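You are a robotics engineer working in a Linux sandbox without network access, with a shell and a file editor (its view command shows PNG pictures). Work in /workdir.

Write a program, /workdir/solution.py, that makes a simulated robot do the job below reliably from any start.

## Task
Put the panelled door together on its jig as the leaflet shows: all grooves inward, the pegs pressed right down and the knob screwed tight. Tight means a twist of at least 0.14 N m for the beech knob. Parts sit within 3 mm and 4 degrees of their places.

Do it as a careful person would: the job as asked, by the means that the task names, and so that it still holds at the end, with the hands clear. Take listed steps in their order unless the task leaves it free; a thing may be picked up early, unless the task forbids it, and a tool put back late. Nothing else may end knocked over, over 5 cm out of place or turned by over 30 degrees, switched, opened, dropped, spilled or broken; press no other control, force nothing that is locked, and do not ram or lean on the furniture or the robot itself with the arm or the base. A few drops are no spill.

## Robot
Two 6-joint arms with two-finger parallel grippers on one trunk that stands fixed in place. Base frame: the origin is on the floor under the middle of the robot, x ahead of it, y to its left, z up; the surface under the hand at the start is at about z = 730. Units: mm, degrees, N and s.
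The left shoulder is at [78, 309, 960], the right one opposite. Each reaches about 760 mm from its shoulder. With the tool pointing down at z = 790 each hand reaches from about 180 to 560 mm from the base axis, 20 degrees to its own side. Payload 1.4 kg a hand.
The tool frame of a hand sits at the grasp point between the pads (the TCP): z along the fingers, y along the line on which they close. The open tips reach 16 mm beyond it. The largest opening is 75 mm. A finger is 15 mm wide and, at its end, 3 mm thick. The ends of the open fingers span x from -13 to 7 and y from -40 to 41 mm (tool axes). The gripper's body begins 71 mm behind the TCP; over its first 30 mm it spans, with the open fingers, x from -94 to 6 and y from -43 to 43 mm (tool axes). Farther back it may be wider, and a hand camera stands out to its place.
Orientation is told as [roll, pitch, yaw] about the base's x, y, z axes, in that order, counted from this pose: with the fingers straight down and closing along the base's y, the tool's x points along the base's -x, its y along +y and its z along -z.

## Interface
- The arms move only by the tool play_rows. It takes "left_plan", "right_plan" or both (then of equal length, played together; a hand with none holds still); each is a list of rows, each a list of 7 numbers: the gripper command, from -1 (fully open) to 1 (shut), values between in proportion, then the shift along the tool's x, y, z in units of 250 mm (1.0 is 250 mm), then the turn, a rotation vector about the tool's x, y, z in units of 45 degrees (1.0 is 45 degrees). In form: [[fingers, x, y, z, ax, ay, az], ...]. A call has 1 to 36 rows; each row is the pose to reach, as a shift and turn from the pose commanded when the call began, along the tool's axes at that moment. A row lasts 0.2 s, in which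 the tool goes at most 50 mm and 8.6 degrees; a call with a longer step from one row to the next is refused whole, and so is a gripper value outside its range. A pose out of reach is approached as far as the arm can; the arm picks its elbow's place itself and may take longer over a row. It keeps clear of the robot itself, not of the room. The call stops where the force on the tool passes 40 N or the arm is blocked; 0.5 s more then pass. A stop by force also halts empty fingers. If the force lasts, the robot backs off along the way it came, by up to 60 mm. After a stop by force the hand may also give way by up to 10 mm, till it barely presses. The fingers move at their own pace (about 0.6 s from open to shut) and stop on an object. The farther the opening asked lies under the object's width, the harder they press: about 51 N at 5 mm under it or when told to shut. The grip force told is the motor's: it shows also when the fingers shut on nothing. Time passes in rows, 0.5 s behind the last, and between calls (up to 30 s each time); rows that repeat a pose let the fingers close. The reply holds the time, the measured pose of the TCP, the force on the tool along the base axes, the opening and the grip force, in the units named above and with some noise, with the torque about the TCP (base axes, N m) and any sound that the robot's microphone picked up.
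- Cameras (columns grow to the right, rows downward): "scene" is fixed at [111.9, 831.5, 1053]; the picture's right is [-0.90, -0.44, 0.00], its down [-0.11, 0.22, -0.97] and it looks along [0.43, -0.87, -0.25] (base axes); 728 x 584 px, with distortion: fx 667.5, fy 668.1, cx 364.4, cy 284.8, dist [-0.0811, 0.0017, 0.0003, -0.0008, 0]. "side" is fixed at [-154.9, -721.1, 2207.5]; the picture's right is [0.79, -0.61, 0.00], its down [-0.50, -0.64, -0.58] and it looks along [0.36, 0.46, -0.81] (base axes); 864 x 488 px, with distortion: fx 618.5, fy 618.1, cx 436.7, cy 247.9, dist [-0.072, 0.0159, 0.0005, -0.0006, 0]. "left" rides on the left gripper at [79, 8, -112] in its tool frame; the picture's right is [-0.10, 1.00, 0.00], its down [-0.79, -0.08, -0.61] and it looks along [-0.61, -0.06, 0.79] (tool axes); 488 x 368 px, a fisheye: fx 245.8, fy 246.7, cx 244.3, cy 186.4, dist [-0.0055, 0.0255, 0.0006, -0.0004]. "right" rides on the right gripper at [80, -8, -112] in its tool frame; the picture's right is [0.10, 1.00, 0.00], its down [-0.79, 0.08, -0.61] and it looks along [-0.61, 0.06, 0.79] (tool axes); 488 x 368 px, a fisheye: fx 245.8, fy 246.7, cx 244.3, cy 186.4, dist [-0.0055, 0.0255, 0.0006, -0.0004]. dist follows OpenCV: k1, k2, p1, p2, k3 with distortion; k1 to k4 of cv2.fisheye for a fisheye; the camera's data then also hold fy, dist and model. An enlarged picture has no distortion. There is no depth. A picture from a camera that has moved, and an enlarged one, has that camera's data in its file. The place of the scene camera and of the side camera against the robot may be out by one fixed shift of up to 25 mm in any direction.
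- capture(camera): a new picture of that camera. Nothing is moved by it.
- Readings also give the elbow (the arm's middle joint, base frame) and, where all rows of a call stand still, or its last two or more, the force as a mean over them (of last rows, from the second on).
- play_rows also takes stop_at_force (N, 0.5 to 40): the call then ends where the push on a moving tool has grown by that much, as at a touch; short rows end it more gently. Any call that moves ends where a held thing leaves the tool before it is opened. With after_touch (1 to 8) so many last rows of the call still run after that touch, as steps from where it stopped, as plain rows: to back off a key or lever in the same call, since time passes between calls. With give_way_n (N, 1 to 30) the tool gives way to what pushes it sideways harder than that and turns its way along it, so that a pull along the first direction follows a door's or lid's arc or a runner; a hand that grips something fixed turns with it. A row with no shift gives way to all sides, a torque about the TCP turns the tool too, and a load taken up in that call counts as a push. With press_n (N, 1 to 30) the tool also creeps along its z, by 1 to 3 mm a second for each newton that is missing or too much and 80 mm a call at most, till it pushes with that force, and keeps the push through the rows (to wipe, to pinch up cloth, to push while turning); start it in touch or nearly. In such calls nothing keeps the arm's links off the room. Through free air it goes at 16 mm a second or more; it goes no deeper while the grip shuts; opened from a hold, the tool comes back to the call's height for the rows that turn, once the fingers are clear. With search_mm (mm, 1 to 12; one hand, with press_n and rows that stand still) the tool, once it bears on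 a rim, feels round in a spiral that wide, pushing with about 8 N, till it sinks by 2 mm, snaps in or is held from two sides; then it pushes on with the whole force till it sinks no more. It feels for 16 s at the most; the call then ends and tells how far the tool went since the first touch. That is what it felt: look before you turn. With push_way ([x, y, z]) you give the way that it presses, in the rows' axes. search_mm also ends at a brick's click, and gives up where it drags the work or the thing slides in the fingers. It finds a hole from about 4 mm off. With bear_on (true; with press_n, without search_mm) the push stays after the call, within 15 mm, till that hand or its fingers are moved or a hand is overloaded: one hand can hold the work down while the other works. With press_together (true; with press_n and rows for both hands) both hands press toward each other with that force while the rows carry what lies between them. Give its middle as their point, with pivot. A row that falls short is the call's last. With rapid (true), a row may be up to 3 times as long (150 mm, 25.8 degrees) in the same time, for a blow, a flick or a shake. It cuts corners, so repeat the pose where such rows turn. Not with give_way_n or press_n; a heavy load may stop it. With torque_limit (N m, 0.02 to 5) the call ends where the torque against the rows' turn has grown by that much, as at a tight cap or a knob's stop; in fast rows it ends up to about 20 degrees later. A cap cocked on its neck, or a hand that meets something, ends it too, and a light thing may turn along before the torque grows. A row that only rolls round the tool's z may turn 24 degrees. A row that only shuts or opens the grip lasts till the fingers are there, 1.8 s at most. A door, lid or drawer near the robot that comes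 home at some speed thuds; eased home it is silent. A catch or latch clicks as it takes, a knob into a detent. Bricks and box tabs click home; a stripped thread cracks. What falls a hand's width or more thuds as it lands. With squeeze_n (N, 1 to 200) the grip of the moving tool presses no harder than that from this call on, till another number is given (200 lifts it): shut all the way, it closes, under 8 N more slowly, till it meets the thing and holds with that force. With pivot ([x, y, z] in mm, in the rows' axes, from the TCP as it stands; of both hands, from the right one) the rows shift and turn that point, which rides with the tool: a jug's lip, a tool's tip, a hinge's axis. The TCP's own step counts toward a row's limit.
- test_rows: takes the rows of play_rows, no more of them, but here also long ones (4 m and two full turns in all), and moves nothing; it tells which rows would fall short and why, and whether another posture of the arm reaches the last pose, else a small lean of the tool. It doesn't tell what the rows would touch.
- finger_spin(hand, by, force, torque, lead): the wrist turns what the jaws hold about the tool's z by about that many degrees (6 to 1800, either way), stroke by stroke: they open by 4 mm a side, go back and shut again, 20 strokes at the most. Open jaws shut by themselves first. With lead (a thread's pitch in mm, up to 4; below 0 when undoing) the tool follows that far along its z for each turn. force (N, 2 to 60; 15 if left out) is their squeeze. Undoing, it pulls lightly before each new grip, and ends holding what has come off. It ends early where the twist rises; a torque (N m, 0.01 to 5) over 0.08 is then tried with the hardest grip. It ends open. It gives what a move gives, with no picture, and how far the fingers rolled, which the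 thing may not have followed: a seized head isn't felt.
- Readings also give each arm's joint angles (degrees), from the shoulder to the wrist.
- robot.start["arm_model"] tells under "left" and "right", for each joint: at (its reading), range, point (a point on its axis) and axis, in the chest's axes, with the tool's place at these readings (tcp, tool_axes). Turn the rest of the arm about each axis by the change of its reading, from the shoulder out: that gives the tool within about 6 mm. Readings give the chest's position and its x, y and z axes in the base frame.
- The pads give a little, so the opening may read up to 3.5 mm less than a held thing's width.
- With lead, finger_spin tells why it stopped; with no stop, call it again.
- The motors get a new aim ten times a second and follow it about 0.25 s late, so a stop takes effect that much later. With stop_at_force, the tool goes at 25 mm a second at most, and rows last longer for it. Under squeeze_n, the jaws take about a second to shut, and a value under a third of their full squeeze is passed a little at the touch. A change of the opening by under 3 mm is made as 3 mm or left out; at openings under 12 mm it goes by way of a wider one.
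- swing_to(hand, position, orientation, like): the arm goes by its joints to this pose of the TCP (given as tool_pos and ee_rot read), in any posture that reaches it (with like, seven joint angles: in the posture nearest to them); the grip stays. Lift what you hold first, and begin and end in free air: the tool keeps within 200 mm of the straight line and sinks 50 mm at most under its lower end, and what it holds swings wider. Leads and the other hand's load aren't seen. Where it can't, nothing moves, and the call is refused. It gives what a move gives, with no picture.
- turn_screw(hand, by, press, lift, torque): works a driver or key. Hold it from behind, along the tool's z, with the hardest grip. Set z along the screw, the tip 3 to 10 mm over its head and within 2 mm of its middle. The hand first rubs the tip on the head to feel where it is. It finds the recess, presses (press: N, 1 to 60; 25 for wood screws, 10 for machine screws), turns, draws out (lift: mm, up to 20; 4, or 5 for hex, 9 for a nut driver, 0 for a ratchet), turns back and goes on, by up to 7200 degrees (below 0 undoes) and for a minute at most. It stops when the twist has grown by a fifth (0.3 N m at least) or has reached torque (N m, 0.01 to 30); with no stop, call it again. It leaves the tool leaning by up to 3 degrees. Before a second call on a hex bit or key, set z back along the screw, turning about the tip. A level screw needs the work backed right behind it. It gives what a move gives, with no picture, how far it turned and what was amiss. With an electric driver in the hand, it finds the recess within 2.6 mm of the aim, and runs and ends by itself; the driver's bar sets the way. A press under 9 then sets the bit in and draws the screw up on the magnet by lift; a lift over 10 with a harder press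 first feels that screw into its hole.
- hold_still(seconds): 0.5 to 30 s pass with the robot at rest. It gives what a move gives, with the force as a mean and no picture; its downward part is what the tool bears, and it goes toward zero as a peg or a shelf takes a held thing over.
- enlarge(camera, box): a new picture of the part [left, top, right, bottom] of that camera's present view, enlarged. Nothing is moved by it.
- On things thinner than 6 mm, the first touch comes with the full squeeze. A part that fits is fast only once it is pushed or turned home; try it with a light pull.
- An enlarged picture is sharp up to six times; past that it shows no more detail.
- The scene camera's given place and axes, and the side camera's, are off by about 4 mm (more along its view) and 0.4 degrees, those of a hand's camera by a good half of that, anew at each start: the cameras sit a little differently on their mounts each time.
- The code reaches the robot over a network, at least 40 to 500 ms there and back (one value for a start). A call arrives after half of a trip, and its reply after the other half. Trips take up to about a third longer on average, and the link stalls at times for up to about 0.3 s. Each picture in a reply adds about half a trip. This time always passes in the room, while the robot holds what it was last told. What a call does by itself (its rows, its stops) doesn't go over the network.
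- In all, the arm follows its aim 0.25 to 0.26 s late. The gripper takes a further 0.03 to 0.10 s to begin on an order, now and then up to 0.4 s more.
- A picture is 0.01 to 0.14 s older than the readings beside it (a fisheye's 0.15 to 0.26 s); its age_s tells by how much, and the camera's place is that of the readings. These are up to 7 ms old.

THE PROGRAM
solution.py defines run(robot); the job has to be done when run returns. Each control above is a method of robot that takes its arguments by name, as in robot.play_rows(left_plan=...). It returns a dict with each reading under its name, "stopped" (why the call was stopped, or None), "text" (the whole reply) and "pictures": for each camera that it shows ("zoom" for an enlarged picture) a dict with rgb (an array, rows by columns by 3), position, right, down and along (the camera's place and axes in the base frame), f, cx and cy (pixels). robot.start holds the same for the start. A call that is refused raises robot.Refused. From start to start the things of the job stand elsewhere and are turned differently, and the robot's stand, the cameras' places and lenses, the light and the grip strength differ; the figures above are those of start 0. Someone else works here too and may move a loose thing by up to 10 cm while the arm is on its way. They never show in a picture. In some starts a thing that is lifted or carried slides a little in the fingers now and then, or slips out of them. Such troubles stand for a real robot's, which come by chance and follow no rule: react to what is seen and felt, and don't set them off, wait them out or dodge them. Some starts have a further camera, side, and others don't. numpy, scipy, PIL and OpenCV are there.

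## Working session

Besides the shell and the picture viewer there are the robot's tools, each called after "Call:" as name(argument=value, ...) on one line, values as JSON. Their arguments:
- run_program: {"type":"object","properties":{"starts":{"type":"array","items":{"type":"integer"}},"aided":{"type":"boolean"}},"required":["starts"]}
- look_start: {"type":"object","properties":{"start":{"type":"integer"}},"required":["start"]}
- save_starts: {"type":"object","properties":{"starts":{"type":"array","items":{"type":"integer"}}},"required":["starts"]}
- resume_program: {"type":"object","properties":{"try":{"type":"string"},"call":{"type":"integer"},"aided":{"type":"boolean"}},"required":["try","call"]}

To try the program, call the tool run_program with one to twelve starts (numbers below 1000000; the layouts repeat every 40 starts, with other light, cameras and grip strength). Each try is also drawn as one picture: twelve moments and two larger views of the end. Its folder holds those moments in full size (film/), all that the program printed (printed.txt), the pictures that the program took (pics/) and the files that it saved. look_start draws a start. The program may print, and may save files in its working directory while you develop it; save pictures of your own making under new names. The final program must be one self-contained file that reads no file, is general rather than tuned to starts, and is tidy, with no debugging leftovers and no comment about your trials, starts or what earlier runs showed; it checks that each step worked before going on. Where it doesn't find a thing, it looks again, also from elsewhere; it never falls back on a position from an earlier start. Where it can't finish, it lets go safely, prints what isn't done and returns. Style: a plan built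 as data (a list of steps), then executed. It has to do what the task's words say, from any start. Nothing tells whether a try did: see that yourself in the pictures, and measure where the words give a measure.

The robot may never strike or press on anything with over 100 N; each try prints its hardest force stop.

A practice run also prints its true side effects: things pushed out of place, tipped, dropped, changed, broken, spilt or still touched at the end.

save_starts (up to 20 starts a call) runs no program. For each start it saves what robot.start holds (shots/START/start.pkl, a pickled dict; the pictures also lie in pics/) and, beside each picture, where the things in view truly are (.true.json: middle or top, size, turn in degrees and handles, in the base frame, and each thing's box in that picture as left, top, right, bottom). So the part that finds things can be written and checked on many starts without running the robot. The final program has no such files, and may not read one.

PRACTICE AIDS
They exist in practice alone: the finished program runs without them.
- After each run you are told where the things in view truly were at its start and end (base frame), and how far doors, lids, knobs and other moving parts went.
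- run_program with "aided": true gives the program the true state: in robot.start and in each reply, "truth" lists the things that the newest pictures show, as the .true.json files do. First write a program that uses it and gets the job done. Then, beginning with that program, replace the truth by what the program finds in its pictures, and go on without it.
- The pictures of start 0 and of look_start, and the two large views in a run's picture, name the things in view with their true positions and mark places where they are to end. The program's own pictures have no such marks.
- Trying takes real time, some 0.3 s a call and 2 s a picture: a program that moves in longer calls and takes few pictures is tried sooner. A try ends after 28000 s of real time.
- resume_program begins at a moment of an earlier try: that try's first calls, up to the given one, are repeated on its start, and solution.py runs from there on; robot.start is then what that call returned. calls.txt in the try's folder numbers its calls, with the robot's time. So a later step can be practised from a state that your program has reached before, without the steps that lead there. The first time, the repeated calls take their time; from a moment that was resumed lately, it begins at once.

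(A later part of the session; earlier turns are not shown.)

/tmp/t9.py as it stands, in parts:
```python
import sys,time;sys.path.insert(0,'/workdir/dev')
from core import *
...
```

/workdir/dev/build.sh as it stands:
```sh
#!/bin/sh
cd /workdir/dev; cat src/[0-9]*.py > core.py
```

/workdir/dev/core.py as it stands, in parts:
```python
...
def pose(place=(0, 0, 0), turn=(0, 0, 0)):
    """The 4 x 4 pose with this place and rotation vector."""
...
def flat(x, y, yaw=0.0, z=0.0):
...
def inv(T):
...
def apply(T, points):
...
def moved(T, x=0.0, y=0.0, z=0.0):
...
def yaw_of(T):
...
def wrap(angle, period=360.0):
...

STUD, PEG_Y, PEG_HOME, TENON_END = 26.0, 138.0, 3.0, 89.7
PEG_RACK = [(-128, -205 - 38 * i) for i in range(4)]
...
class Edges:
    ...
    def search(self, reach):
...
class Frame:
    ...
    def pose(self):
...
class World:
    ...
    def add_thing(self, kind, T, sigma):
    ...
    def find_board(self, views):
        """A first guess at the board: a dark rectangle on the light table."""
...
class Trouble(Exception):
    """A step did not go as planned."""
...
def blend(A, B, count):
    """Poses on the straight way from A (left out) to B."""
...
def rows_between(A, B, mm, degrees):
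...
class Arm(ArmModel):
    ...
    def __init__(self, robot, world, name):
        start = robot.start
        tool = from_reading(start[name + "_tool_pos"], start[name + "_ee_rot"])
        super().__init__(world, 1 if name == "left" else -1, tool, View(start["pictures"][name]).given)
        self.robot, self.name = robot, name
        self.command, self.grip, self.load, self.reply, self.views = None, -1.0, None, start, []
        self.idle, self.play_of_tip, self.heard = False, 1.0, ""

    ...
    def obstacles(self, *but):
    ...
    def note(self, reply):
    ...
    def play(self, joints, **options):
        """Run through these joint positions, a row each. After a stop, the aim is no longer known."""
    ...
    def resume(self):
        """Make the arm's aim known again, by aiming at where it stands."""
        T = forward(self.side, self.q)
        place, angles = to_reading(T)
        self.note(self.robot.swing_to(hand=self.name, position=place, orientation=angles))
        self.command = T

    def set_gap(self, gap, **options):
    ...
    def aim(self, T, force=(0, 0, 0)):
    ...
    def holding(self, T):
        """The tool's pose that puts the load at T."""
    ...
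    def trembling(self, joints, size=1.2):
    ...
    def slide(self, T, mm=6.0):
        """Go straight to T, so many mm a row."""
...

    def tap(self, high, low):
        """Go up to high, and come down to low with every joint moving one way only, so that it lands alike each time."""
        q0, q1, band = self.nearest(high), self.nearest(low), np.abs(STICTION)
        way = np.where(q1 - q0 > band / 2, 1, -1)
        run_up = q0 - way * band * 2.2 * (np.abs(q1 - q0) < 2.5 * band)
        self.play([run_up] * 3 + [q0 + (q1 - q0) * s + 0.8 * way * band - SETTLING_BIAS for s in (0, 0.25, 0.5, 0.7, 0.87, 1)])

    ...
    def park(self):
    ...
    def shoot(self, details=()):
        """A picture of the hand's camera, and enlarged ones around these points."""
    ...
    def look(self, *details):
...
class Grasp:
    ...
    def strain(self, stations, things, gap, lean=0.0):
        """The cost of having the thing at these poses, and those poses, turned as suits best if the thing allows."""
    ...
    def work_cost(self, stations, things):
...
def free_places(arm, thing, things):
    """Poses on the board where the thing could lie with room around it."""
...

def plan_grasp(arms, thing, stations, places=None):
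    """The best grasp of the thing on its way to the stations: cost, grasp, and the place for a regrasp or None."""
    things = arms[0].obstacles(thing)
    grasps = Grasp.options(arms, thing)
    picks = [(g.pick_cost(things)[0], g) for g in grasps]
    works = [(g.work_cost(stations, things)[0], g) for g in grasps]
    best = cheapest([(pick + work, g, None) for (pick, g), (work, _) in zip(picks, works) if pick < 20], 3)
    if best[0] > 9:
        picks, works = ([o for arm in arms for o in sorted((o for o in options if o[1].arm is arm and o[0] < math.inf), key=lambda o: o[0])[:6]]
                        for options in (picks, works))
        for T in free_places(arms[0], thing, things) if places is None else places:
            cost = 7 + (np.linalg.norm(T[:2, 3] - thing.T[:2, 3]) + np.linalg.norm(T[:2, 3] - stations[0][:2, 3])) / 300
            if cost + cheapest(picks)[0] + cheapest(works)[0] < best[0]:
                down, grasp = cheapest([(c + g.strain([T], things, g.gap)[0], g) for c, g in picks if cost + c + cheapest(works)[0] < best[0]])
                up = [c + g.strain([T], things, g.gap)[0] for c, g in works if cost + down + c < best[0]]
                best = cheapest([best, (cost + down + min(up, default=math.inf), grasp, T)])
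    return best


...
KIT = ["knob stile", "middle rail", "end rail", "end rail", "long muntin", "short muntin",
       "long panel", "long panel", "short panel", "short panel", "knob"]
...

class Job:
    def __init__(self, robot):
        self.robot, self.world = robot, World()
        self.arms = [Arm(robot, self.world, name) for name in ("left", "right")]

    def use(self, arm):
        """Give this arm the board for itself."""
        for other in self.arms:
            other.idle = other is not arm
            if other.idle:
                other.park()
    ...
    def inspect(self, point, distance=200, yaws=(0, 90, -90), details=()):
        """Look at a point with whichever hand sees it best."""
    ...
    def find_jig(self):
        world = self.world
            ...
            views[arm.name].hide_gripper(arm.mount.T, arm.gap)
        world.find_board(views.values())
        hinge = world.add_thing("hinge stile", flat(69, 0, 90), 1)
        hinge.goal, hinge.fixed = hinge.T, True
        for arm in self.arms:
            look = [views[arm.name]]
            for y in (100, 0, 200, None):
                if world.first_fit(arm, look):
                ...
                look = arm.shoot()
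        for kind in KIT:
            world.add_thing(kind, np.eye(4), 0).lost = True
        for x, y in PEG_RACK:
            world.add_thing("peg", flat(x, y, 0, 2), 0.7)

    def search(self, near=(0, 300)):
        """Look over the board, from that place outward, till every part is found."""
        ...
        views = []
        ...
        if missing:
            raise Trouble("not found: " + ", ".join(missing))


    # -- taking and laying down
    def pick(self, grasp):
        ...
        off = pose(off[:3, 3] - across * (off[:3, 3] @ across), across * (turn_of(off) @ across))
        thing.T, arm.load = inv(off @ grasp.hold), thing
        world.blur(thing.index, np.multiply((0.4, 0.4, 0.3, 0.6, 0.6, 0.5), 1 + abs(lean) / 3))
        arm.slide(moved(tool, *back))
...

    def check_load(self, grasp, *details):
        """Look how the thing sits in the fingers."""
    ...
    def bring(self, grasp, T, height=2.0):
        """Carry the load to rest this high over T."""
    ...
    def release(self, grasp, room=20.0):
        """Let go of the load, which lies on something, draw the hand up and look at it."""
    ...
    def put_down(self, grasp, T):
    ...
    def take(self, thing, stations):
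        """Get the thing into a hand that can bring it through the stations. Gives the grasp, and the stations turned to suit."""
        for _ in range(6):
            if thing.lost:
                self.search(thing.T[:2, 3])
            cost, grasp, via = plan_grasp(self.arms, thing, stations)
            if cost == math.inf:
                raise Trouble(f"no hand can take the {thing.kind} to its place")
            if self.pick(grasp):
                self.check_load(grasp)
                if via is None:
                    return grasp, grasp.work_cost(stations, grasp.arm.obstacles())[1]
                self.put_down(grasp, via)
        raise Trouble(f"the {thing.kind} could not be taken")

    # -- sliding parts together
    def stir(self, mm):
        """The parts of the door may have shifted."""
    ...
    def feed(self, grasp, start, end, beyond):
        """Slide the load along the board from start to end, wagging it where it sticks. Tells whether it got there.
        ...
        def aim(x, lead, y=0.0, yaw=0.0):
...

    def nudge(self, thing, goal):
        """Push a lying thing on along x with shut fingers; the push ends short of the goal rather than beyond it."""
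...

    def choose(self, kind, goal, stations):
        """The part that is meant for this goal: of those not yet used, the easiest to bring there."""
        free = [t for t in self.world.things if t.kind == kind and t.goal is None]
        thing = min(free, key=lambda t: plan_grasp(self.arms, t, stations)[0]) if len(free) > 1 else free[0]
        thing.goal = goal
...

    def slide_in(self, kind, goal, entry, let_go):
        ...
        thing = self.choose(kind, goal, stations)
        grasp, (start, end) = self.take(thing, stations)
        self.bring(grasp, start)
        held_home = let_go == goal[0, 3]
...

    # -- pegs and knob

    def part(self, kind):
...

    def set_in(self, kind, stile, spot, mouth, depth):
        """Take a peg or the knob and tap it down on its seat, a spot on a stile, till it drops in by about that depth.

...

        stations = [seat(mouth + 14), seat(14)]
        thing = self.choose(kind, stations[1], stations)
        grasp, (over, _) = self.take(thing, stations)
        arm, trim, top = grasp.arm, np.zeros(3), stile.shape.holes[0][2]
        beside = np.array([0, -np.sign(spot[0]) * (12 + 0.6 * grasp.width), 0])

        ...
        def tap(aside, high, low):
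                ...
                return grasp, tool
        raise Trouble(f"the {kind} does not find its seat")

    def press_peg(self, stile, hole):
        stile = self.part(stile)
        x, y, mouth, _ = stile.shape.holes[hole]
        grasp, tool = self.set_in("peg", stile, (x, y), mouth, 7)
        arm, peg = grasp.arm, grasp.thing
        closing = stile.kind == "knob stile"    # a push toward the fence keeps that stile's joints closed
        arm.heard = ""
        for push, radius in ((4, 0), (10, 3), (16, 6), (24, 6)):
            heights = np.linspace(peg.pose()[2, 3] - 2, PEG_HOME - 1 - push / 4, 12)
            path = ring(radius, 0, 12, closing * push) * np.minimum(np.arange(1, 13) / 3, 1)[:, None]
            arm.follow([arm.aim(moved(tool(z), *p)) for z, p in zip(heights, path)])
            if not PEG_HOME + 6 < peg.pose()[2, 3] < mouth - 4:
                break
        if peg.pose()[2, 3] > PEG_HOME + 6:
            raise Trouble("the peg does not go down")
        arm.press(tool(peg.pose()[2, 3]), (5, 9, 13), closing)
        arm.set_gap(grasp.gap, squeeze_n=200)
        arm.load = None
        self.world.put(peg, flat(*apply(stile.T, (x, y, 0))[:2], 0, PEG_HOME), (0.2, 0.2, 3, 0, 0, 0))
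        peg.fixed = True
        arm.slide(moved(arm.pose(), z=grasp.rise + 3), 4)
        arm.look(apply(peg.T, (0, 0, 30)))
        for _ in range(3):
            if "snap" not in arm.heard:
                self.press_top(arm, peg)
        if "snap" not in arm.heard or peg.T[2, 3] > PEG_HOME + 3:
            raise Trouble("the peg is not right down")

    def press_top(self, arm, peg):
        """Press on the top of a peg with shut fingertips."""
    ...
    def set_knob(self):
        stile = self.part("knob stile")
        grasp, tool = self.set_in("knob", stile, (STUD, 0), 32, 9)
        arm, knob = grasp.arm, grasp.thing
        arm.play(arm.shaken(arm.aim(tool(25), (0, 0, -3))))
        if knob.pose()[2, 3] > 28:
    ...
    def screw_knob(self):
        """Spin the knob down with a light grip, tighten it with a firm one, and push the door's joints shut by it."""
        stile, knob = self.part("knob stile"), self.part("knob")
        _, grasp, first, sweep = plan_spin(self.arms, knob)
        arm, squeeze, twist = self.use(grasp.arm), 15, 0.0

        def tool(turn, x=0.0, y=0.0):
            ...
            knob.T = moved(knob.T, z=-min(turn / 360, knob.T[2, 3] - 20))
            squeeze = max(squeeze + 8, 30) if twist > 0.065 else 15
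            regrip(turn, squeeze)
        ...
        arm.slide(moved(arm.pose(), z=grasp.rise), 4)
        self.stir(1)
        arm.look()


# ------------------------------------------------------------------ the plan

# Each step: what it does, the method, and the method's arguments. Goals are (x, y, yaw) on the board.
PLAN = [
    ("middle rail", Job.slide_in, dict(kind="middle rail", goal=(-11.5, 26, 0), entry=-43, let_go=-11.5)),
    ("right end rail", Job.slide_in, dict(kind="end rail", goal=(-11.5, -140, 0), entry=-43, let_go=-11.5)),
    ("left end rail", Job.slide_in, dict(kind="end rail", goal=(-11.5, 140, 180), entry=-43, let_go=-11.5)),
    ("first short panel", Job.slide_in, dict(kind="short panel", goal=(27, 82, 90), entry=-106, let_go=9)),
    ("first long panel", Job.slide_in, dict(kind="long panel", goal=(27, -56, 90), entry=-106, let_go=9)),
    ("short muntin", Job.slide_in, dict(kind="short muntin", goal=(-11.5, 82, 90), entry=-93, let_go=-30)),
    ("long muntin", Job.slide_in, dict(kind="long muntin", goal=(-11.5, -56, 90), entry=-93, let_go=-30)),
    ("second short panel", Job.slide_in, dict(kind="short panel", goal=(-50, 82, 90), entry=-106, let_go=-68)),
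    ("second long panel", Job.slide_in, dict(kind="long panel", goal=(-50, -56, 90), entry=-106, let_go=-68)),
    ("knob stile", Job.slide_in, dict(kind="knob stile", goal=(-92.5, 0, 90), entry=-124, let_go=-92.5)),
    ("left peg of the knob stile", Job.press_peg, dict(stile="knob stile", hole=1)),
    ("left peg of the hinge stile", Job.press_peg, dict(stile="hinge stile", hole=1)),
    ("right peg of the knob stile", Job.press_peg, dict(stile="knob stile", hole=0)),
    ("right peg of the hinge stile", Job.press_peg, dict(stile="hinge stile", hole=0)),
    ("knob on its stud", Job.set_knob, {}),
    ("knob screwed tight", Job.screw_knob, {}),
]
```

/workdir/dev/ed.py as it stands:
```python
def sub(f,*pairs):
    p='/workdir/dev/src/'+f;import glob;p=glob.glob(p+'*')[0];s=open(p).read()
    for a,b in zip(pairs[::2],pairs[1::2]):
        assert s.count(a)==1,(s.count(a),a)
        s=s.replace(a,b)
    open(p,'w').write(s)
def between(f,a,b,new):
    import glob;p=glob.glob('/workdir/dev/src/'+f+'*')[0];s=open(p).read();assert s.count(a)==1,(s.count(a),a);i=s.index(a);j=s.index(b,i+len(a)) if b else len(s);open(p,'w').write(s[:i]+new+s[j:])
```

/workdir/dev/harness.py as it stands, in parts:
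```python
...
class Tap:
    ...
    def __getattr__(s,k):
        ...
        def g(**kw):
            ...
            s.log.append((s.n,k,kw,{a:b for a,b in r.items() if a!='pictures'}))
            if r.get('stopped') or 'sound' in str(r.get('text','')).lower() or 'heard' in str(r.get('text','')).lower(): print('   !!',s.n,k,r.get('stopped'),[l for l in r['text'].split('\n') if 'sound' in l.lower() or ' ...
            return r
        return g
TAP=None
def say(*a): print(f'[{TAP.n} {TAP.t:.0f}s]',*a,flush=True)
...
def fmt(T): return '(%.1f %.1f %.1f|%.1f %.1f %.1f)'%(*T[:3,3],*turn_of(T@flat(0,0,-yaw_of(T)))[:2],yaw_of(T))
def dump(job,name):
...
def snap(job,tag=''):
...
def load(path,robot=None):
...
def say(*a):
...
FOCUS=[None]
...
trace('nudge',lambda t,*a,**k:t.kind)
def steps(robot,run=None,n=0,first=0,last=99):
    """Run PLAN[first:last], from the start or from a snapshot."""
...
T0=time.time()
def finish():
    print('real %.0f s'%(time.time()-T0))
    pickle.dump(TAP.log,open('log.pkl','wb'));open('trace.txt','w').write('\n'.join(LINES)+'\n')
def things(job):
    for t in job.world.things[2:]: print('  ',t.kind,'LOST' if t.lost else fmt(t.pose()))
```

View /workdir/runs/037_start8/film.png

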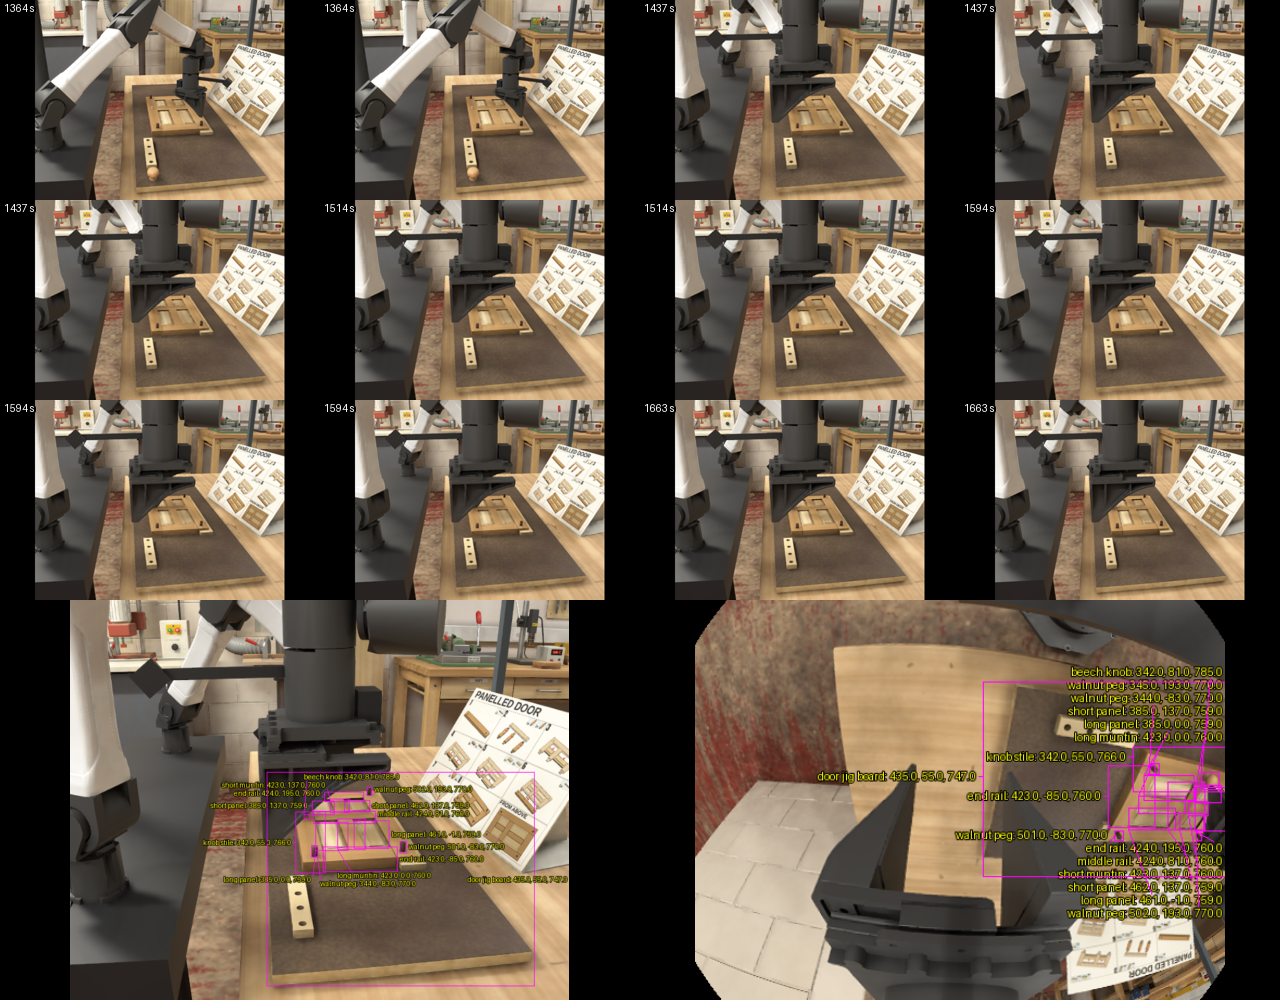

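```bash
cd /workdir; cat /tmp/t9.py; cat > /tmp/e.py <<'EOF'
import sys;sys.path.insert(0,'/workdir/dev')
from ed import *
sub('2','STUD, PEG_Y, PEG_HOME, TENON_END = 26.0, 138.0, 3.0, 89.7','STUD, PEG_Y, PEG_HOME, TENON_END = 26.0, 138.0, 3.0, 89.7')
sub('5','''        self.note(self.robot.swing_to(hand=self.name, position=place, orientation=angles))''',
'''        self.note(self.robot.swing_to(hand=self.name, position=place, orientation=angles, like=self.reply[self.name + "_joint angles"]))''',
'''        self.idle, self.play_of_tip, self.heard = False, 1.0, ""''','''        self.idle, self.play_of_tip, self.heard, self.grasp = False, 1.0, "", None''')
sub('6','''def plan_grasp(arms, thing, stations, places=None):''','''def in_the_way(thing, T):
    """Whether a thing lying at T reaches into the area in which the door is put together."""
    x, y, _ = apply(T, thing.shape.edges).T
    return ((x < 90) & (np.abs(y) < 174)).any()


def plan_grasp(arms, thing, stations):''',
'''    if best[0] > 9:''','''    if best[0] > (19 if thing.kind == "peg" else 9):''',
''' if places is None else places:''',':')
sub('7','''        thing.T, arm.load = inv(off @ grasp.hold), thing
''','''        thing.T, arm.load, arm.grasp = inv(off @ grasp.hold), thing, grasp
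''',
'''        for _ in range(6):
            if thing.lost:
                self.search(thing.T[:2, 3])
            cost,''','''        for _ in range(6):
            if thing.hand is not None:
                grasp = thing.hand.grasp
                cost, turned = grasp.work_cost(stations, grasp.arm.obstacles())
                if cost < math.inf:
                    return grasp, turned
                self.lay_aside(grasp)
            if thing.lost:
                self.search(thing.T[:2, 3])
            cost,''',
'''                if via is None:
                    return grasp, grasp.work_cost(stations, grasp.arm.obstacles())[1]
                self.put_down(grasp, via)
        raise Trouble(f"the {thing.kind} could not be taken")
''','''                if via is not None:
                    self.put_down(grasp, via)
        raise Trouble(f"the {thing.kind} could not be taken")

    def spare_places(self, thing):
        """Free places outside the work area, the nearest first."""
        here = thing.pose()
        places = [T for T in free_places(self.arms[0], thing, self.arms[0].obstacles(thing)) if not in_the_way(thing, T)]
        return sorted(places, key=lambda T: np.linalg.norm(T[:2, 3] - here[:2, 3]) + abs(wrap(yaw_of(T) - yaw_of(here), 180)))

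    def lay_aside(self, grasp):
        things = grasp.arm.obstacles()
        T = next((T for T in self.spare_places(grasp.thing) if grasp.strain([T], things, grasp.gap)[0] < 6), None)
        if T is None:
            raise Trouble(f"there is no room to lay the {grasp.thing.kind} down")
        self.put_down(grasp, T)

    def clear_way(self):
        """Find what is lost, and take loose parts out of the work area."""
        self.search()
        for thing in self.world.things:
            if thing.kind in KIT and thing.goal is None and in_the_way(thing, thing.pose()):
                self.lay_aside(self.take(thing, self.spare_places(thing)[:1])[0])
''',
'''        free = [t for t in self.world.things if t.kind == kind and t.goal is None]
        thing = min(''','''        alike = [t for t in self.world.things if t.kind == kind]
        free = [t for t in alike if t.goal is not None and np.abs(t.goal - goal)[:2, 3].max() < 20] or [t for t in alike if t.goal is None]
        thing = min(''')
between('7','''        grasp, (start, end) = self.take(thing, stations)
''','''
    # -- pegs and knob''','''        if not thing.fixed:
            if thing.hand is None:
                self.clear_way()
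            grasp, (start, end) = self.take(thing, stations)
            self.bring(grasp, start)
            held_home = let_go == goal[0, 3]
            if not self.feed(grasp, start, end, 8 if held_home else 1):
                self.withdraw(grasp, start)
                raise Trouble(f"the {kind} sticks")
            self.release(grasp, 20 if held_home else 9)
            thing.fixed = True
        for _ in range(4):
            if thing.T[0, 3] < goal[0, 3] - 1.3:
                self.nudge(thing, goal)
        if thing.T[0, 3] < goal[0, 3] - 3:
            raise Trouble(f"the {kind} does not go home")
''')
sub('7','''    def nudge(self''','''    def withdraw(self, grasp, start):
        """Slide the load back out of the door and let it lie there."""
        arm = grasp.arm
        T = arm.holding(moved(start, -4))
        arm.play(arm.trembling([arm.aim(U, (-0.5, 0, -1.5)) for U in blend(arm.pose(), T, 4 + rows_between(arm.pose(), T, 3, 2))]))
        self.stir(1.5)
        self.check_load(grasp)
        self.release(grasp, 12)

    def nudge(self''',
'''        for _ in range(6):
            if thing.hand''','''        for _ in range(8):
            if thing.hand''')
between('7','''    def press_peg(self''','''        closing = stile.kind''','''    def press_peg(self, stile, hole):
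        stile = self.part(stile)
        spot = stile.shape.holes[hole][:2]
        seat = flat(*apply(stile.T, (*spot, 0))[:2])
        peg = self.choose("peg", seat, [moved(seat, z=z) for z in (34, 14)])
        if not peg.fixed:
            self.sink_peg(peg, stile, spot)
        arm = peg.shape and next(arm for arm in self.arms if not arm.idle)
        for _ in range(3):
            if "snap" not in arm.heard:
                self.press_top(arm, peg)
        if "snap" not in arm.heard or peg.T[2, 3] > PEG_HOME + 3:
            raise Trouble("the peg is not right down")

    def sink_peg(self, peg, stile, spot):
        """Work a peg down through the stile and the tenon, and press it as hard as the grip holds."""
        grasp, tool = self.set_in(peg, stile, spot, 20, 7)
        arm = grasp.arm
''')
sub('7','''        arm = peg.shape and next(''','''        arm = next(''',
'''            if not PEG_HOME + 6 < peg.pose()[2, 3] < mouth - 4:''','''            if not PEG_HOME + 6 < peg.pose()[2, 3] < 16:''',
'''flat(*apply(stile.T, (x, y, 0))[:2], 0, PEG_HOME)''','''flat(*apply(stile.T, (*spot, 0))[:2], 0, PEG_HOME)''',
'''        arm.look(apply(peg.T, (0, 0, 30)))
        for _ in range(3):
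            if "snap" not in arm.heard:
                self.press_top(arm, peg)
        if "snap" not in arm.heard or peg.T[2, 3] > PEG_HOME + 3:
            raise Trouble("the peg is not right down")

    def press_top''','''        arm.look(apply(peg.T, (0, 0, 30)))

    def press_top''',
'''    def set_in(self, kind, stile''','''    def set_in(self, thing, stile''',
'''        stations = [seat(mouth + 14), seat(14)]
        thing = self.choose(kind, stations[1], stations)
        grasp, (over, _) = self.take(thing, stations)
''','''        grasp, (over, _) = self.take(thing, [seat(mouth + 14), seat(mouth - depth)])
''',
'''f"the {kind} does not find its seat"''','''f"the {thing.kind} does not find its seat"''',
'''        stile = self.part("knob stile")
        grasp, tool = self.set_in("knob", stile, (STUD, 0), 32, 9)
        arm, knob = grasp.arm, grasp.thing
''','''        stile, knob = self.part("knob stile"), self.part("knob")
        grasp, tool = self.set_in(knob, stile, (STUD, 0), 32, 9)
        arm = grasp.arm
''',
'max(squeeze + 8, 30)','max(squeeze + 7, 25)',
'''        self.stir(1)
        arm.look()
''','''        self.stir(1)
        arm.look()
        if misplacement(stile) > 2:
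            raise Trouble("the door's joints are not shut")

    # -- beginning, mishaps and end

    def survey(self):
        if len(self.world.things) < len(KIT):
            self.find_jig()
        self.search()

    def check_door(self):
        """Look at both ends of the door: every part has to be at its place."""
        self.stir(0.5)
        for y in (90, -90):
            self.inspect((-12, y, 15), 240)
        astray = [t.kind for t in self.world.things if t.goal is not None and misplacement(t) > 3]
        if astray:
            raise Trouble("not at their places: " + ", ".join(astray))

    def attempt(self, name, step, arguments):
        """Do a step, beginning it again where it goes wrong."""
        for tries_left in reversed(range(TRIES)):
            try:
                return step(self, **arguments)
            except (Trouble, self.robot.Refused) as trouble:
                if not tries_left:
                    raise
                print(f"{name}: {trouble}. Trying again.")
                self.free_hands()

    def free_hands(self):
        """Open and raise each hand that is down among the parts without a load."""
        for arm in self.arms:
            if arm.load is None and arm.pose()[2, 3] < 60:
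                arm.resume()
                if arm.gap > 3:
                    arm.set_gap(arm.gap + 10)
                arm.slide(moved(arm.pose(), z=70 - arm.pose()[2, 3]), 4)

    def finish(self):
        """Lay down what is still held, and take the hands away."""
        for arm in self.arms:
            try:
                if arm.load is not None:
                    self.lay_aside(arm.grasp)
                self.free_hands()
                arm.park()
            except (Trouble, self.robot.Refused) as trouble:
                print(f"The {arm.name} hand is not clear: {trouble}.")
''',
'''

class Job:''','''TRIES = 5


def misplacement(thing):
    """How far a part is from its goal: the larger of its shift in mm and its turn in units of 4/3 degrees."""
    turn = 0 if thing.shape.round else wrap(yaw_of(thing.T) - yaw_of(thing.goal), thing.shape.period)
    return max(np.linalg.norm(thing.T[:2, 3] - thing.goal[:2, 3]), 0.75 * abs(turn))


class Job:''')
sub('8','''PLAN = [
''','''PLAN = [
    ("find the jig and the parts", Job.survey, {}),
''','''Job.screw_knob, {}),
]''','''Job.screw_knob, {}),
    ("check of the door", Job.check_door, {}),
]


def run(robot):
    job, todo = Job(robot), list(PLAN)
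    try:
        while todo:
            job.attempt(*todo[0])
            todo.pop(0)
        print("The door is put together.")
    except (Trouble, robot.Refused) as trouble:
        print(f"Stopped: {trouble}. Not done: {'; '.join(name for name, _, _ in todo)}.")
    job.finish()''')
EOF
python3 /tmp/e.py; sh dev/build.sh; python3 - <<'EOF'
p='dev/harness.py';s=open(p).read()
i=s.index('def steps(');j=s.index('def tap(')
s=s[:i]+'''_att=core.Job.attempt
def attempt(job,name,step,args):
    k=[p[0] for p in PLAN].index(name);dump(job,f'snap_{TAP.n}.pkl');n0=TAP.n;t0=TAP.t
    note('=====',k,name)
    _att(job,name,step,args)
    note('DONE',k,name,f'(from {n0})',fmt(FOCUS[0].pose()) if FOCUS[0] else '');SUM.append(f'{k}@{n0}');flush()
core.Job.attempt=attempt
SUM=[]
core.print=lambda *a: say(*a)
def steps(robot,run=None,n=0,first=0,last=99,tries=None):
    """Run PLAN[first:last], from the start or from a snapshot."""
    r=tap(robot,n)
    if tries: core.TRIES=tries
    try:
        job=load(f'/workdir/runs/{run}/snap_{n}.pkl',r) if run else Job(r)
        for p in PLAN[first:last]: job.attempt(*p)
        snap(job)
        if last>=len(PLAN): job.finish()
    except (Trouble,robot.Refused) as e: say('TROUBLE',e);snap(job)
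    finally: finish()
def flush():
    pickle.dump(TAP.log,open('log.pkl','wb'));open('trace.txt','w').write('\\n'.join(LINES)+'\\n')
'''+s[j:]
s=s.replace("""    print('real %.0f s'%(time.time()-T0))
    pickle.dump(TAP.log,open('log.pkl','wb'));open('trace.txt','w').write('\\n'.join(LINES)+'\\n')""","""    print('real %.0f s'%(time.time()-T0),' '.join(SUM));flush()""")
s=s.replace("""            if r.get('stopped') or 'sound' in str(r.get('text','')).lower() or 'heard' in str(r.get('text','')).lower(): print('   !!',s.n,k,r.get('stopped'),[l for l in r['text'].split('\\n') if 'sound' in l.lower() or 'heard' in l.lower()])""",
"""            if r.get('stopped') or r.get('heard'): (note if r.get('heard')=='snap' else say)('  !!',k,r.get('stopped'),r.get('heard'))""")
open(p,'w').write(s)
EOF
grep -n "!!" dev/harness.py; sed -n '/def find_jig/,/def search/p' dev/core.py | head -5
```

```text
import sys,time;sys.path.insert(0,'/workdir/dev')
from core import *
import pickle,dbg
np.set_printoptions(precision=1,suppress=True,linewidth=170)
class R: start=pickle.load(open(f'/workdir/shots/0/start.pkl','rb'))
def make(bx,by):
    job=Job(R);W=job.world;W.base.T=inv(flat(bx,by,0,750))
    for k,x,y,yaw in dbg.LAYOUT: W.add_thing(k,flat(x,y,yaw),1)
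    for x,y in PEG_RACK: W.add_thing('peg',flat(x,y,0,2),1)
    return job
S=[('middle rail',[flat(-43,26),flat(-11,26)],flat(-12,26)),('end rail',[flat(-43,-140),flat(-11,-140)],flat(-12,-140)),('end rail',[flat(-43,140,180),flat(-11,140,180)],flat(-12,140,180))]
for k,x0,x1,x2 in (('panel',-105,10,26.5),('muntin',-92,-27,-12),('panel',-105,-67,-50.5)):
    S+=[(f'{n} {k}',[flat(x0,y,90),flat(x1,y,90)],flat(x2,y,90)) for n,y in (('short',82),('long',-56))]
S+=[('knob stile',[flat(-124,0,90),flat(-93,0,90)],flat(-93,0,90))]
S+=[('peg',[flat(x,y,0,22),flat(x,y,0,5)],flat(x,y,0,0)) for x,y in ((66,138),(-90,138),(66,-138),(-90,-138))]
S+=[('knob',[flat(-93,26,0,34),flat(-93,26,0,20)],flat(-93,26,0,20))]
if __name__=='__main__':
  for a in sys.argv[1:]:
    bx,by=map(int,a.split(','));job=make(bx,by);print('==',bx,by)
    for kind,st,goal in S:
        t0=time.time();out=''
        c=[t for t in job.world.things if t.kind==kind and t.goal is None]
        plans=[plan_grasp(job.arms,t,st) for t in c];i=int(np.argmin([p[0] for p in plans]));p=plans[i];t=c[i]
        for n in range(3):
            if p[1] is None: out+=' NONE';break
            g=p[1];pc=g.pick_cost(g.arm.obstacles(t));out+=f' [{p[0]:.1f} {g.arm.name[0]} yaw{yaw_of(g.tool(pc[1])@TOOL_DOWN):.0f} off{g.offset:.0f} tilt{g.tilt} lean{pc[2]:.0f}]'
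            if p[2] is None: break
            t.T=p[2];out+=f' via {t.T[:2,3]}{yaw_of(t.T):.0f}';p=plan_grasp(job.arms,t,st)
        t.T=t.goal=goal;print(f'{kind:12s} {time.time()-t0:.1f}s',out)
16:            if r.get('stopped') or r.get('heard'): (note if r.get('heard')=='snap' else say)('  !!',k,r.get('stopped'),r.get('heard'))
    def find_jig(self):
        world = self.world
        views = {name: View(picture) for name, picture in self.robot.start["pictures"].items()}
        for arm in self.arms:
            views[arm.name].hide_gripper(arm.mount.T, arm.gap)
```

```bash
cd /workdir; cat > /tmp/e.py <<'EOF'
import sys;sys.path.insert(0,'/workdir/dev')
from ed import *
sub('7','''for name in ("left", "right")]

    def use''','''for name in ("left", "right")]
        hinge = self.world.add_thing("hinge stile", flat(69, 0, 90), 1)
        hinge.goal, hinge.fixed = hinge.T, True
        for kind in KIT:
            self.world.add_thing(kind, np.eye(4), 0).lost = True

    def use''',
'''        world.find_board(views.values())
        hinge = world.add_thing("hinge stile", flat(69, 0, 90), 1)
        hinge.goal, hinge.fixed = hinge.T, True
        for arm in self.arms:
            look = [views[arm.name]]
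''','''        world.find_board(views.values())
        for arm in self.arms:
            look = [views[arm.name]] if arm.command is None else arm.shoot()
''','''        for kind in KIT:
            world.add_thing(kind, np.eye(4), 0).lost = True
        for x, y in PEG''','''        for x, y in PEG''',
'''    def survey(self):
        if len(self.world.things) < len(KIT):
            self.find_jig()
        self.search()

''','',
'''if t.goal is not None and misplacement(t) > 3]''','''if t.goal is not None and not t.shape.round and misplacement(t) > 3]''',
'''    turn = 0 if thing.shape.round else wrap(''','''    turn = wrap(''',
'''            raise Trouble("not found: " + ", ".join(missing))

''','''            raise Trouble("not found: " + ", ".join(missing))
''')
sub('8','''    ("find the jig and the parts", Job.survey, {}),
''','''    ("finding the jig", Job.find_jig, {}),
    ("finding the parts", Job.search, {}),
''')
EOF
python3 /tmp/e.py; sh dev/build.sh; sed -i 's/^    for k,x,y,yaw in dbg.LAYOUT: W.add_thing(k,flat(x,y,yaw),1)/    W.things=W.things[:3]\n    for k,x,y,yaw in dbg.LAYOUT:\n        if k!="hinge stile": W.add_thing(k,flat(x,y,yaw),1)/; s/((66,138),(-90,138),(66,-138),(-90,-138))/((-90,138),(66,138),(-90,-138),(66,-138))/' /tmp/t9.py; export OMP_NUM_THREADS=1; (python3 /tmp/t9.py 485,-45 335,105 > /tmp/o1 &  python3 /tmp/t9.py 335,-45 485,105 >/tmp/o2; wait); cat /tmp/o1 /tmp/o2
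```

```text
== 485 -45
middle rail  0.4s  [2.8 l yaw0 off-18 tilt-8 lean0]
end rail     2.3s  [10.3 l yaw0 off-18 tilt-16 lean0] via [-90. -55.]-45 [0.2 r yaw-45 off0 tilt0 lean0]
end rail     1.5s  [9.6 l yaw0 off-18 tilt-8 lean0] via [ 30. 275.]-90 [1.1 l yaw90 off0 tilt-8 lean0]
short panel  0.7s  [7.9 r yaw-90 off-17 tilt-16 lean0]
long panel   1.1s  [2.2 r yaw-90 off0 tilt0 lean0]
short muntin 0.4s  [2.2 l yaw-90 off0 tilt0 lean0]
long muntin  0.7s  [9.1 l yaw-90 off0 tilt-24 lean0]
short panel  0.4s  [2.8 r yaw90 off0 tilt-8 lean0]
long panel   1.3s  [39.5 r yaw-90 off0 tilt0 lean7] via [   0. -220.]0 [1.2 r yaw0 off0 tilt0 lean0]
knob stile   1.1s  [17.5 r yaw30 off26 tilt-40 lean0]
peg          0.9s  [1.5 r yaw0 off0 tilt0 lean0]
peg          0.4s  [17.0 l yaw-60 off0 tilt-40 lean0]
peg          0.3s  [0.0 r yaw-15 off0 tilt0 lean0]
peg          0.1s  [1.2 r yaw0 off0 tilt0 lean0]
knob         0.1s  [0.1 r yaw-15 off0 tilt0 lean0]
== 335 105
middle rail  0.4s  [0.1 l yaw0 off0 tilt0 lean0]
end rail     1.2s  [0.1 l yaw0 off0 tilt0 lean0]
end rail     1.6s  [8.4 l yaw0 off0 tilt0 lean0] via [  0. 220.]90 [0.3 l yaw-90 off0 tilt0 lean0]
short panel  0.9s  [2.5 l yaw-90 off0 tilt-8 lean0]
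long panel   0.9s  [1.6 r yaw90 off0 tilt0 lean0]
short muntin 2.7s  [41.0 l yaw90 off0 tilt0 lean19] via [  0. 220.]0 [1.2 l yaw0 off0 tilt0 lean0]
long muntin  0.5s  [1.2 l yaw90 off0 tilt0 lean0]
short panel  0.5s  [4.9 r yaw90 off0 tilt-16 lean0]
long panel   0.5s  [1.3 r yaw90 off0 tilt0 lean0]
knob stile   1.0s  [0.7 l yaw-15 off26 tilt-8 lean0]
peg          1.4s  [0.1 l yaw-30 off0 tilt0 lean0]
peg          0.9s  [0.3 l yaw15 off0 tilt0 lean0]
peg          0.8s  [0.0 r yaw30 off0 tilt0 lean0]
peg          0.4s  [0.1 r yaw30 off0 tilt0 lean0]
knob         0.2s  [0.4 r yaw15 off0 tilt0 lean0]
== 335 -45
middle rail  0.5s  [0.1 l yaw0 off0 tilt0 lean0]
end rail     3.9s  [8.6 l yaw0 off0 tilt0 lean0] via [-60. 110.]0 [0.2 r yaw0 off0 tilt0 lean0]
end rail     2.1s  [8.5 l yaw0 off0 tilt0 lean0] via [-30. 165.]-135 [0.3 l yaw45 off0 tilt0 lean0]
short panel  0.9s  [1.4 r yaw-90 off0 tilt0 lean0]
long panel   0.8s  [1.4 r yaw-90 off0 tilt0 lean0]
short muntin 3.0s  [41.2 l yaw90 off0 tilt0 lean19] via [  0. 220.]135 [1.1 l yaw-45 off0 tilt0 lean0]
long muntin  0.5s  [2.1 l yaw-90 off0 tilt-8 lean0]
short panel  0.5s  [1.3 r yaw90 off0 tilt0 lean0]
long panel   0.5s  [1.4 r yaw-90 off0 tilt0 lean0]
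knob stile   1.1s  [2.2 r yaw15 off26 tilt-8 lean0]
peg          1.3s  [0.1 r yaw15 off0 tilt0 lean0]
peg          0.8s  [1.7 r yaw0 off0 tilt0 lean0]
peg          0.5s  [0.0 r yaw-15 off0 tilt0 lean0]
peg          0.2s  [0.0 r yaw-30 off0 tilt0 lean0]
knob         0.1s  [0.0 r yaw-30 off0 tilt0 lean0]
== 485 105
middle rail  0.3s  [1.6 l yaw0 off-18 tilt-8 lean0]
end rail     0.8s  [3.3 l yaw0 off-18 tilt-8 lean0]
end rail     1.4s  [10.1 l yaw0 off-18 tilt-8 lean0] via [  0. 220.]90 [0.3 l yaw-90 off0 tilt0 lean0]
short panel  1.4s  [9.1 l yaw-90 off0 tilt-24 lean0]
long panel   0.9s  [8.0 r yaw90 off-27 tilt-16 lean0]
short muntin 0.4s  [1.4 l yaw90 off0 tilt0 lean0]
long muntin  0.4s  [2.0 l yaw90 off0 tilt0 lean0]
short panel  1.3s  [10.2 r yaw90 off0 tilt0 lean0] via [-120.  -55.]135 [1.2 l yaw-45 off0 tilt0 lean0]
long panel   1.4s  [41.0 r yaw-90 off0 tilt0 lean7] via [ -30. -275.]0 [2.8 r yaw0 off0 tilt-8 lean0]
knob stile   0.9s  [11.3 l yaw-15 off26 tilt-32 lean0]
peg          0.7s  [0.8 l yaw-165 off0 tilt0 lean0]
peg          0.5s  [2.7 l yaw60 off0 tilt8 lean0]
peg          0.5s  [0.0 r yaw15 off0 tilt0 lean0]
peg          0.1s  [4.9 r yaw30 off0 tilt8 lean0]
knob         0.3s  [8.4 r yaw0 off0 tilt0 lean0] via [-150. -110.]0 [0.0 l yaw-45 off0 tilt0 lean0]
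```

```bash
cd /workdir; cat > solution.py <<'EOF'
import sys;sys.path.insert(0,'/workdir/dev')
from harness import *
def run(robot):
    steps(robot,tries=3)
EOF
```

```text
(no output)
```

Call:
run_program(starts=[45,42])

```text
start 45: the program ran to its end; ended at 1300 s after 488 calls; force stops 0; side effects: none; picture: runs/038_start45/film.png
truly, at the start (base frame, mm): knob stile middle [482.0, -45.0, 766.0], turned -90.0 degrees; end rail middle [397.0, 177.0, 760.0], turned -90.0 degrees; end rail middle [397.0, 317.0, 760.0], turned -90.0 degrees; middle rail middle [397.0, 247.0, 760.0], turned -90.0 degrees; long muntin middle [259.0, 245.0, 760.0], turned -90.0 degrees; short muntin middle [197.0, 225.0, 760.0], turned -90.0 degrees; long panel middle [463.0, -330.0, 759.0], turned -90.0 degrees; short panel middle [287.0, -277.0, 759.0], turned -90.0 degrees; long panel middle [376.0, -330.0, 759.0], turned -90.0 degrees; short panel middle [287.0, -394.0, 759.0], turned -90.0 degrees; walnut peg middle [207.0, -250.0, 769.0], turned -90.0 degrees; walnut peg middle [207.0, -288.0, 769.0], turned -90.0 degrees; walnut peg middle [207.0, -326.0, 769.0], turned -90.0 degrees; walnut peg middle [207.0, -364.0, 769.0], turned -90.0 degrees; beech knob middle [207.0, -417.0, 765.0], turned -90.0 degrees; door jig board middle [335.0, -45.0, 747.0], turned -90.0 degrees
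truly, at the end (base frame, mm): knob stile middle [482.0, -45.0, 766.0], turned -90.0 degrees; end rail middle [323.0, -186.0, 760.0], turned -90.0 degrees; end rail middle [323.0, 96.0, 760.0], turned 89.0 degrees; middle rail middle [323.0, -20.0, 760.0], turned -89.0 degrees; long muntin middle [324.0, -102.0, 760.0], turned -90.0 degrees; short muntin middle [320.0, 35.0, 770.0], turned 90.0 degrees; long panel middle [463.0, -330.0, 759.0], turned -90.0 degrees; short panel middle [277.0, 35.0, 759.0], turned -90.0 degrees; long panel middle [362.0, -101.0, 759.0], turned 90.0 degrees; short panel middle [363.0, 37.0, 759.0], turned 90.0 degrees; walnut peg middle [207.0, -250.0, 769.0], turned -90.0 degrees; walnut peg middle [207.0, -288.0, 769.0], turned -90.0 degrees; walnut peg middle [207.0, -326.0, 769.0], turned -90.0 degrees; walnut peg middle [207.0, -364.0, 769.0], turned -90.0 degrees; beech knob middle [207.0, -417.0, 765.0], turned -90.0 degrees; door jig board middle [335.0, -45.0, 747.0], turned -90.0 degrees
[388 1043s] second short panel: the short panel does not go home. Trying again.
[438 1171s] second short panel: the short panel does not go home. Trying again.
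[488 1299s] TROUBLE the short panel does not go home
[488 1299s] SNAP 
real 1848 s 0@0 1@0 2@12 3@38 4@79 5@126 6@172 7@218 8@272

start 42: the program ran to its end; ended at 1681 s after 715 calls; force stops 0; side effects: none; picture: runs/038_start42/film.png
truly, at the start (base frame, mm): knob stile middle [632.0, 105.0, 766.0], turned -90.0 degrees; end rail middle [547.0, 327.0, 760.0], turned -90.0 degrees; end rail middle [547.0, 467.0, 760.0], turned -90.0 degrees; middle rail middle [547.0, 397.0, 760.0], turned -90.0 degrees; long muntin middle [409.0, 395.0, 760.0], turned -90.0 degrees; short muntin middle [347.0, 375.0, 760.0], turned -90.0 degrees; long panel middle [613.0, -180.0, 759.0], turned -90.0 degrees; short panel middle [437.0, -127.0, 759.0], turned -90.0 degrees; long panel middle [526.0, -180.0, 759.0], turned -90.0 degrees; short panel middle [437.0, -244.0, 759.0], turned -90.0 degrees; walnut peg middle [357.0, -100.0, 769.0], turned -90.0 degrees; walnut peg middle [357.0, -138.0, 769.0], turned -90.0 degrees; walnut peg middle [357.0, -176.0, 769.0], turned -90.0 degrees; walnut peg middle [357.0, -214.0, 769.0], turned -90.0 degrees; beech knob middle [357.0, -267.0, 765.0], turned -90.0 degrees; door jig board middle [485.0, 105.0, 747.0], turned -90.0 degrees
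truly, at the end (base frame, mm): knob stile middle [392.0, 104.0, 766.0], turned -90.0 degrees; end rail middle [473.0, -35.0, 760.0], turned -90.0 degrees; end rail middle [473.0, 245.0, 760.0], turned 90.0 degrees; middle rail middle [473.0, 131.0, 760.0], turned -90.0 degrees; long muntin middle [474.0, 49.0, 760.0], turned 90.0 degrees; short muntin middle [474.0, 187.0, 760.0], turned 90.0 degrees; long panel middle [435.0, 49.0, 759.0], turned 90.0 degrees; short panel middle [512.0, 187.0, 759.0], turned -90.0 degrees; long panel middle [512.0, 49.0, 759.0], turned -90.0 degrees; short panel middle [436.0, 187.0, 759.0], turned -90.0 degrees; walnut peg middle [395.0, 242.0, 770.0], turned -149.0 degrees; walnut peg middle [552.0, 243.0, 770.0], turned -45.0 degrees; walnut peg middle [551.0, -33.0, 770.0], turned 146.0 degrees; walnut peg middle [395.0, -34.0, 770.0], turned -46.0 degrees; beech knob middle [392.0, 130.0, 785.0], turned -30.0 degrees; door jig board middle [485.0, 105.0, 747.0], turned -90.0 degrees
[23 110s] finding the parts: not found: knob. Trying again.
[682 1596s]   !! play_rows stopped in row 10 (left hand): the held thing left the tool; the commanded pose is now the measured one None
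[682 1596s] knob screwed tight: the left arm was stopped: stopped in row 10 (left hand): the held thing left the tool; the commanded pose is now the measured one. Trying again.
[695 1629s]   !! play_rows stopped in row 11 (left hand): the held thing left the tool; the commanded pose is now the measured one None
[695 1629s] knob screwed tight: the left arm was stopped: stopped in row 11 (left hand): the held thing left the tool; the commanded pose is now the measured one. Trying again.
[715 1681s]   !! play_rows stopped in row 11 (left hand): the held thing left the tool; the commanded pose is now the measured one None
[715 1681s] TROUBLE the left arm was stopped: stopped in row 11 (left hand): the held thing left the tool; the commanded pose is now the measured one
[715 1681s] SNAP 
real 2225 s 0@0 1@0 2@34 3@60 4@85 5@129 6@170 7@217 8@258 9@300 10@353 11@413 12@439 13@463 14@485 15@520 16@558
```

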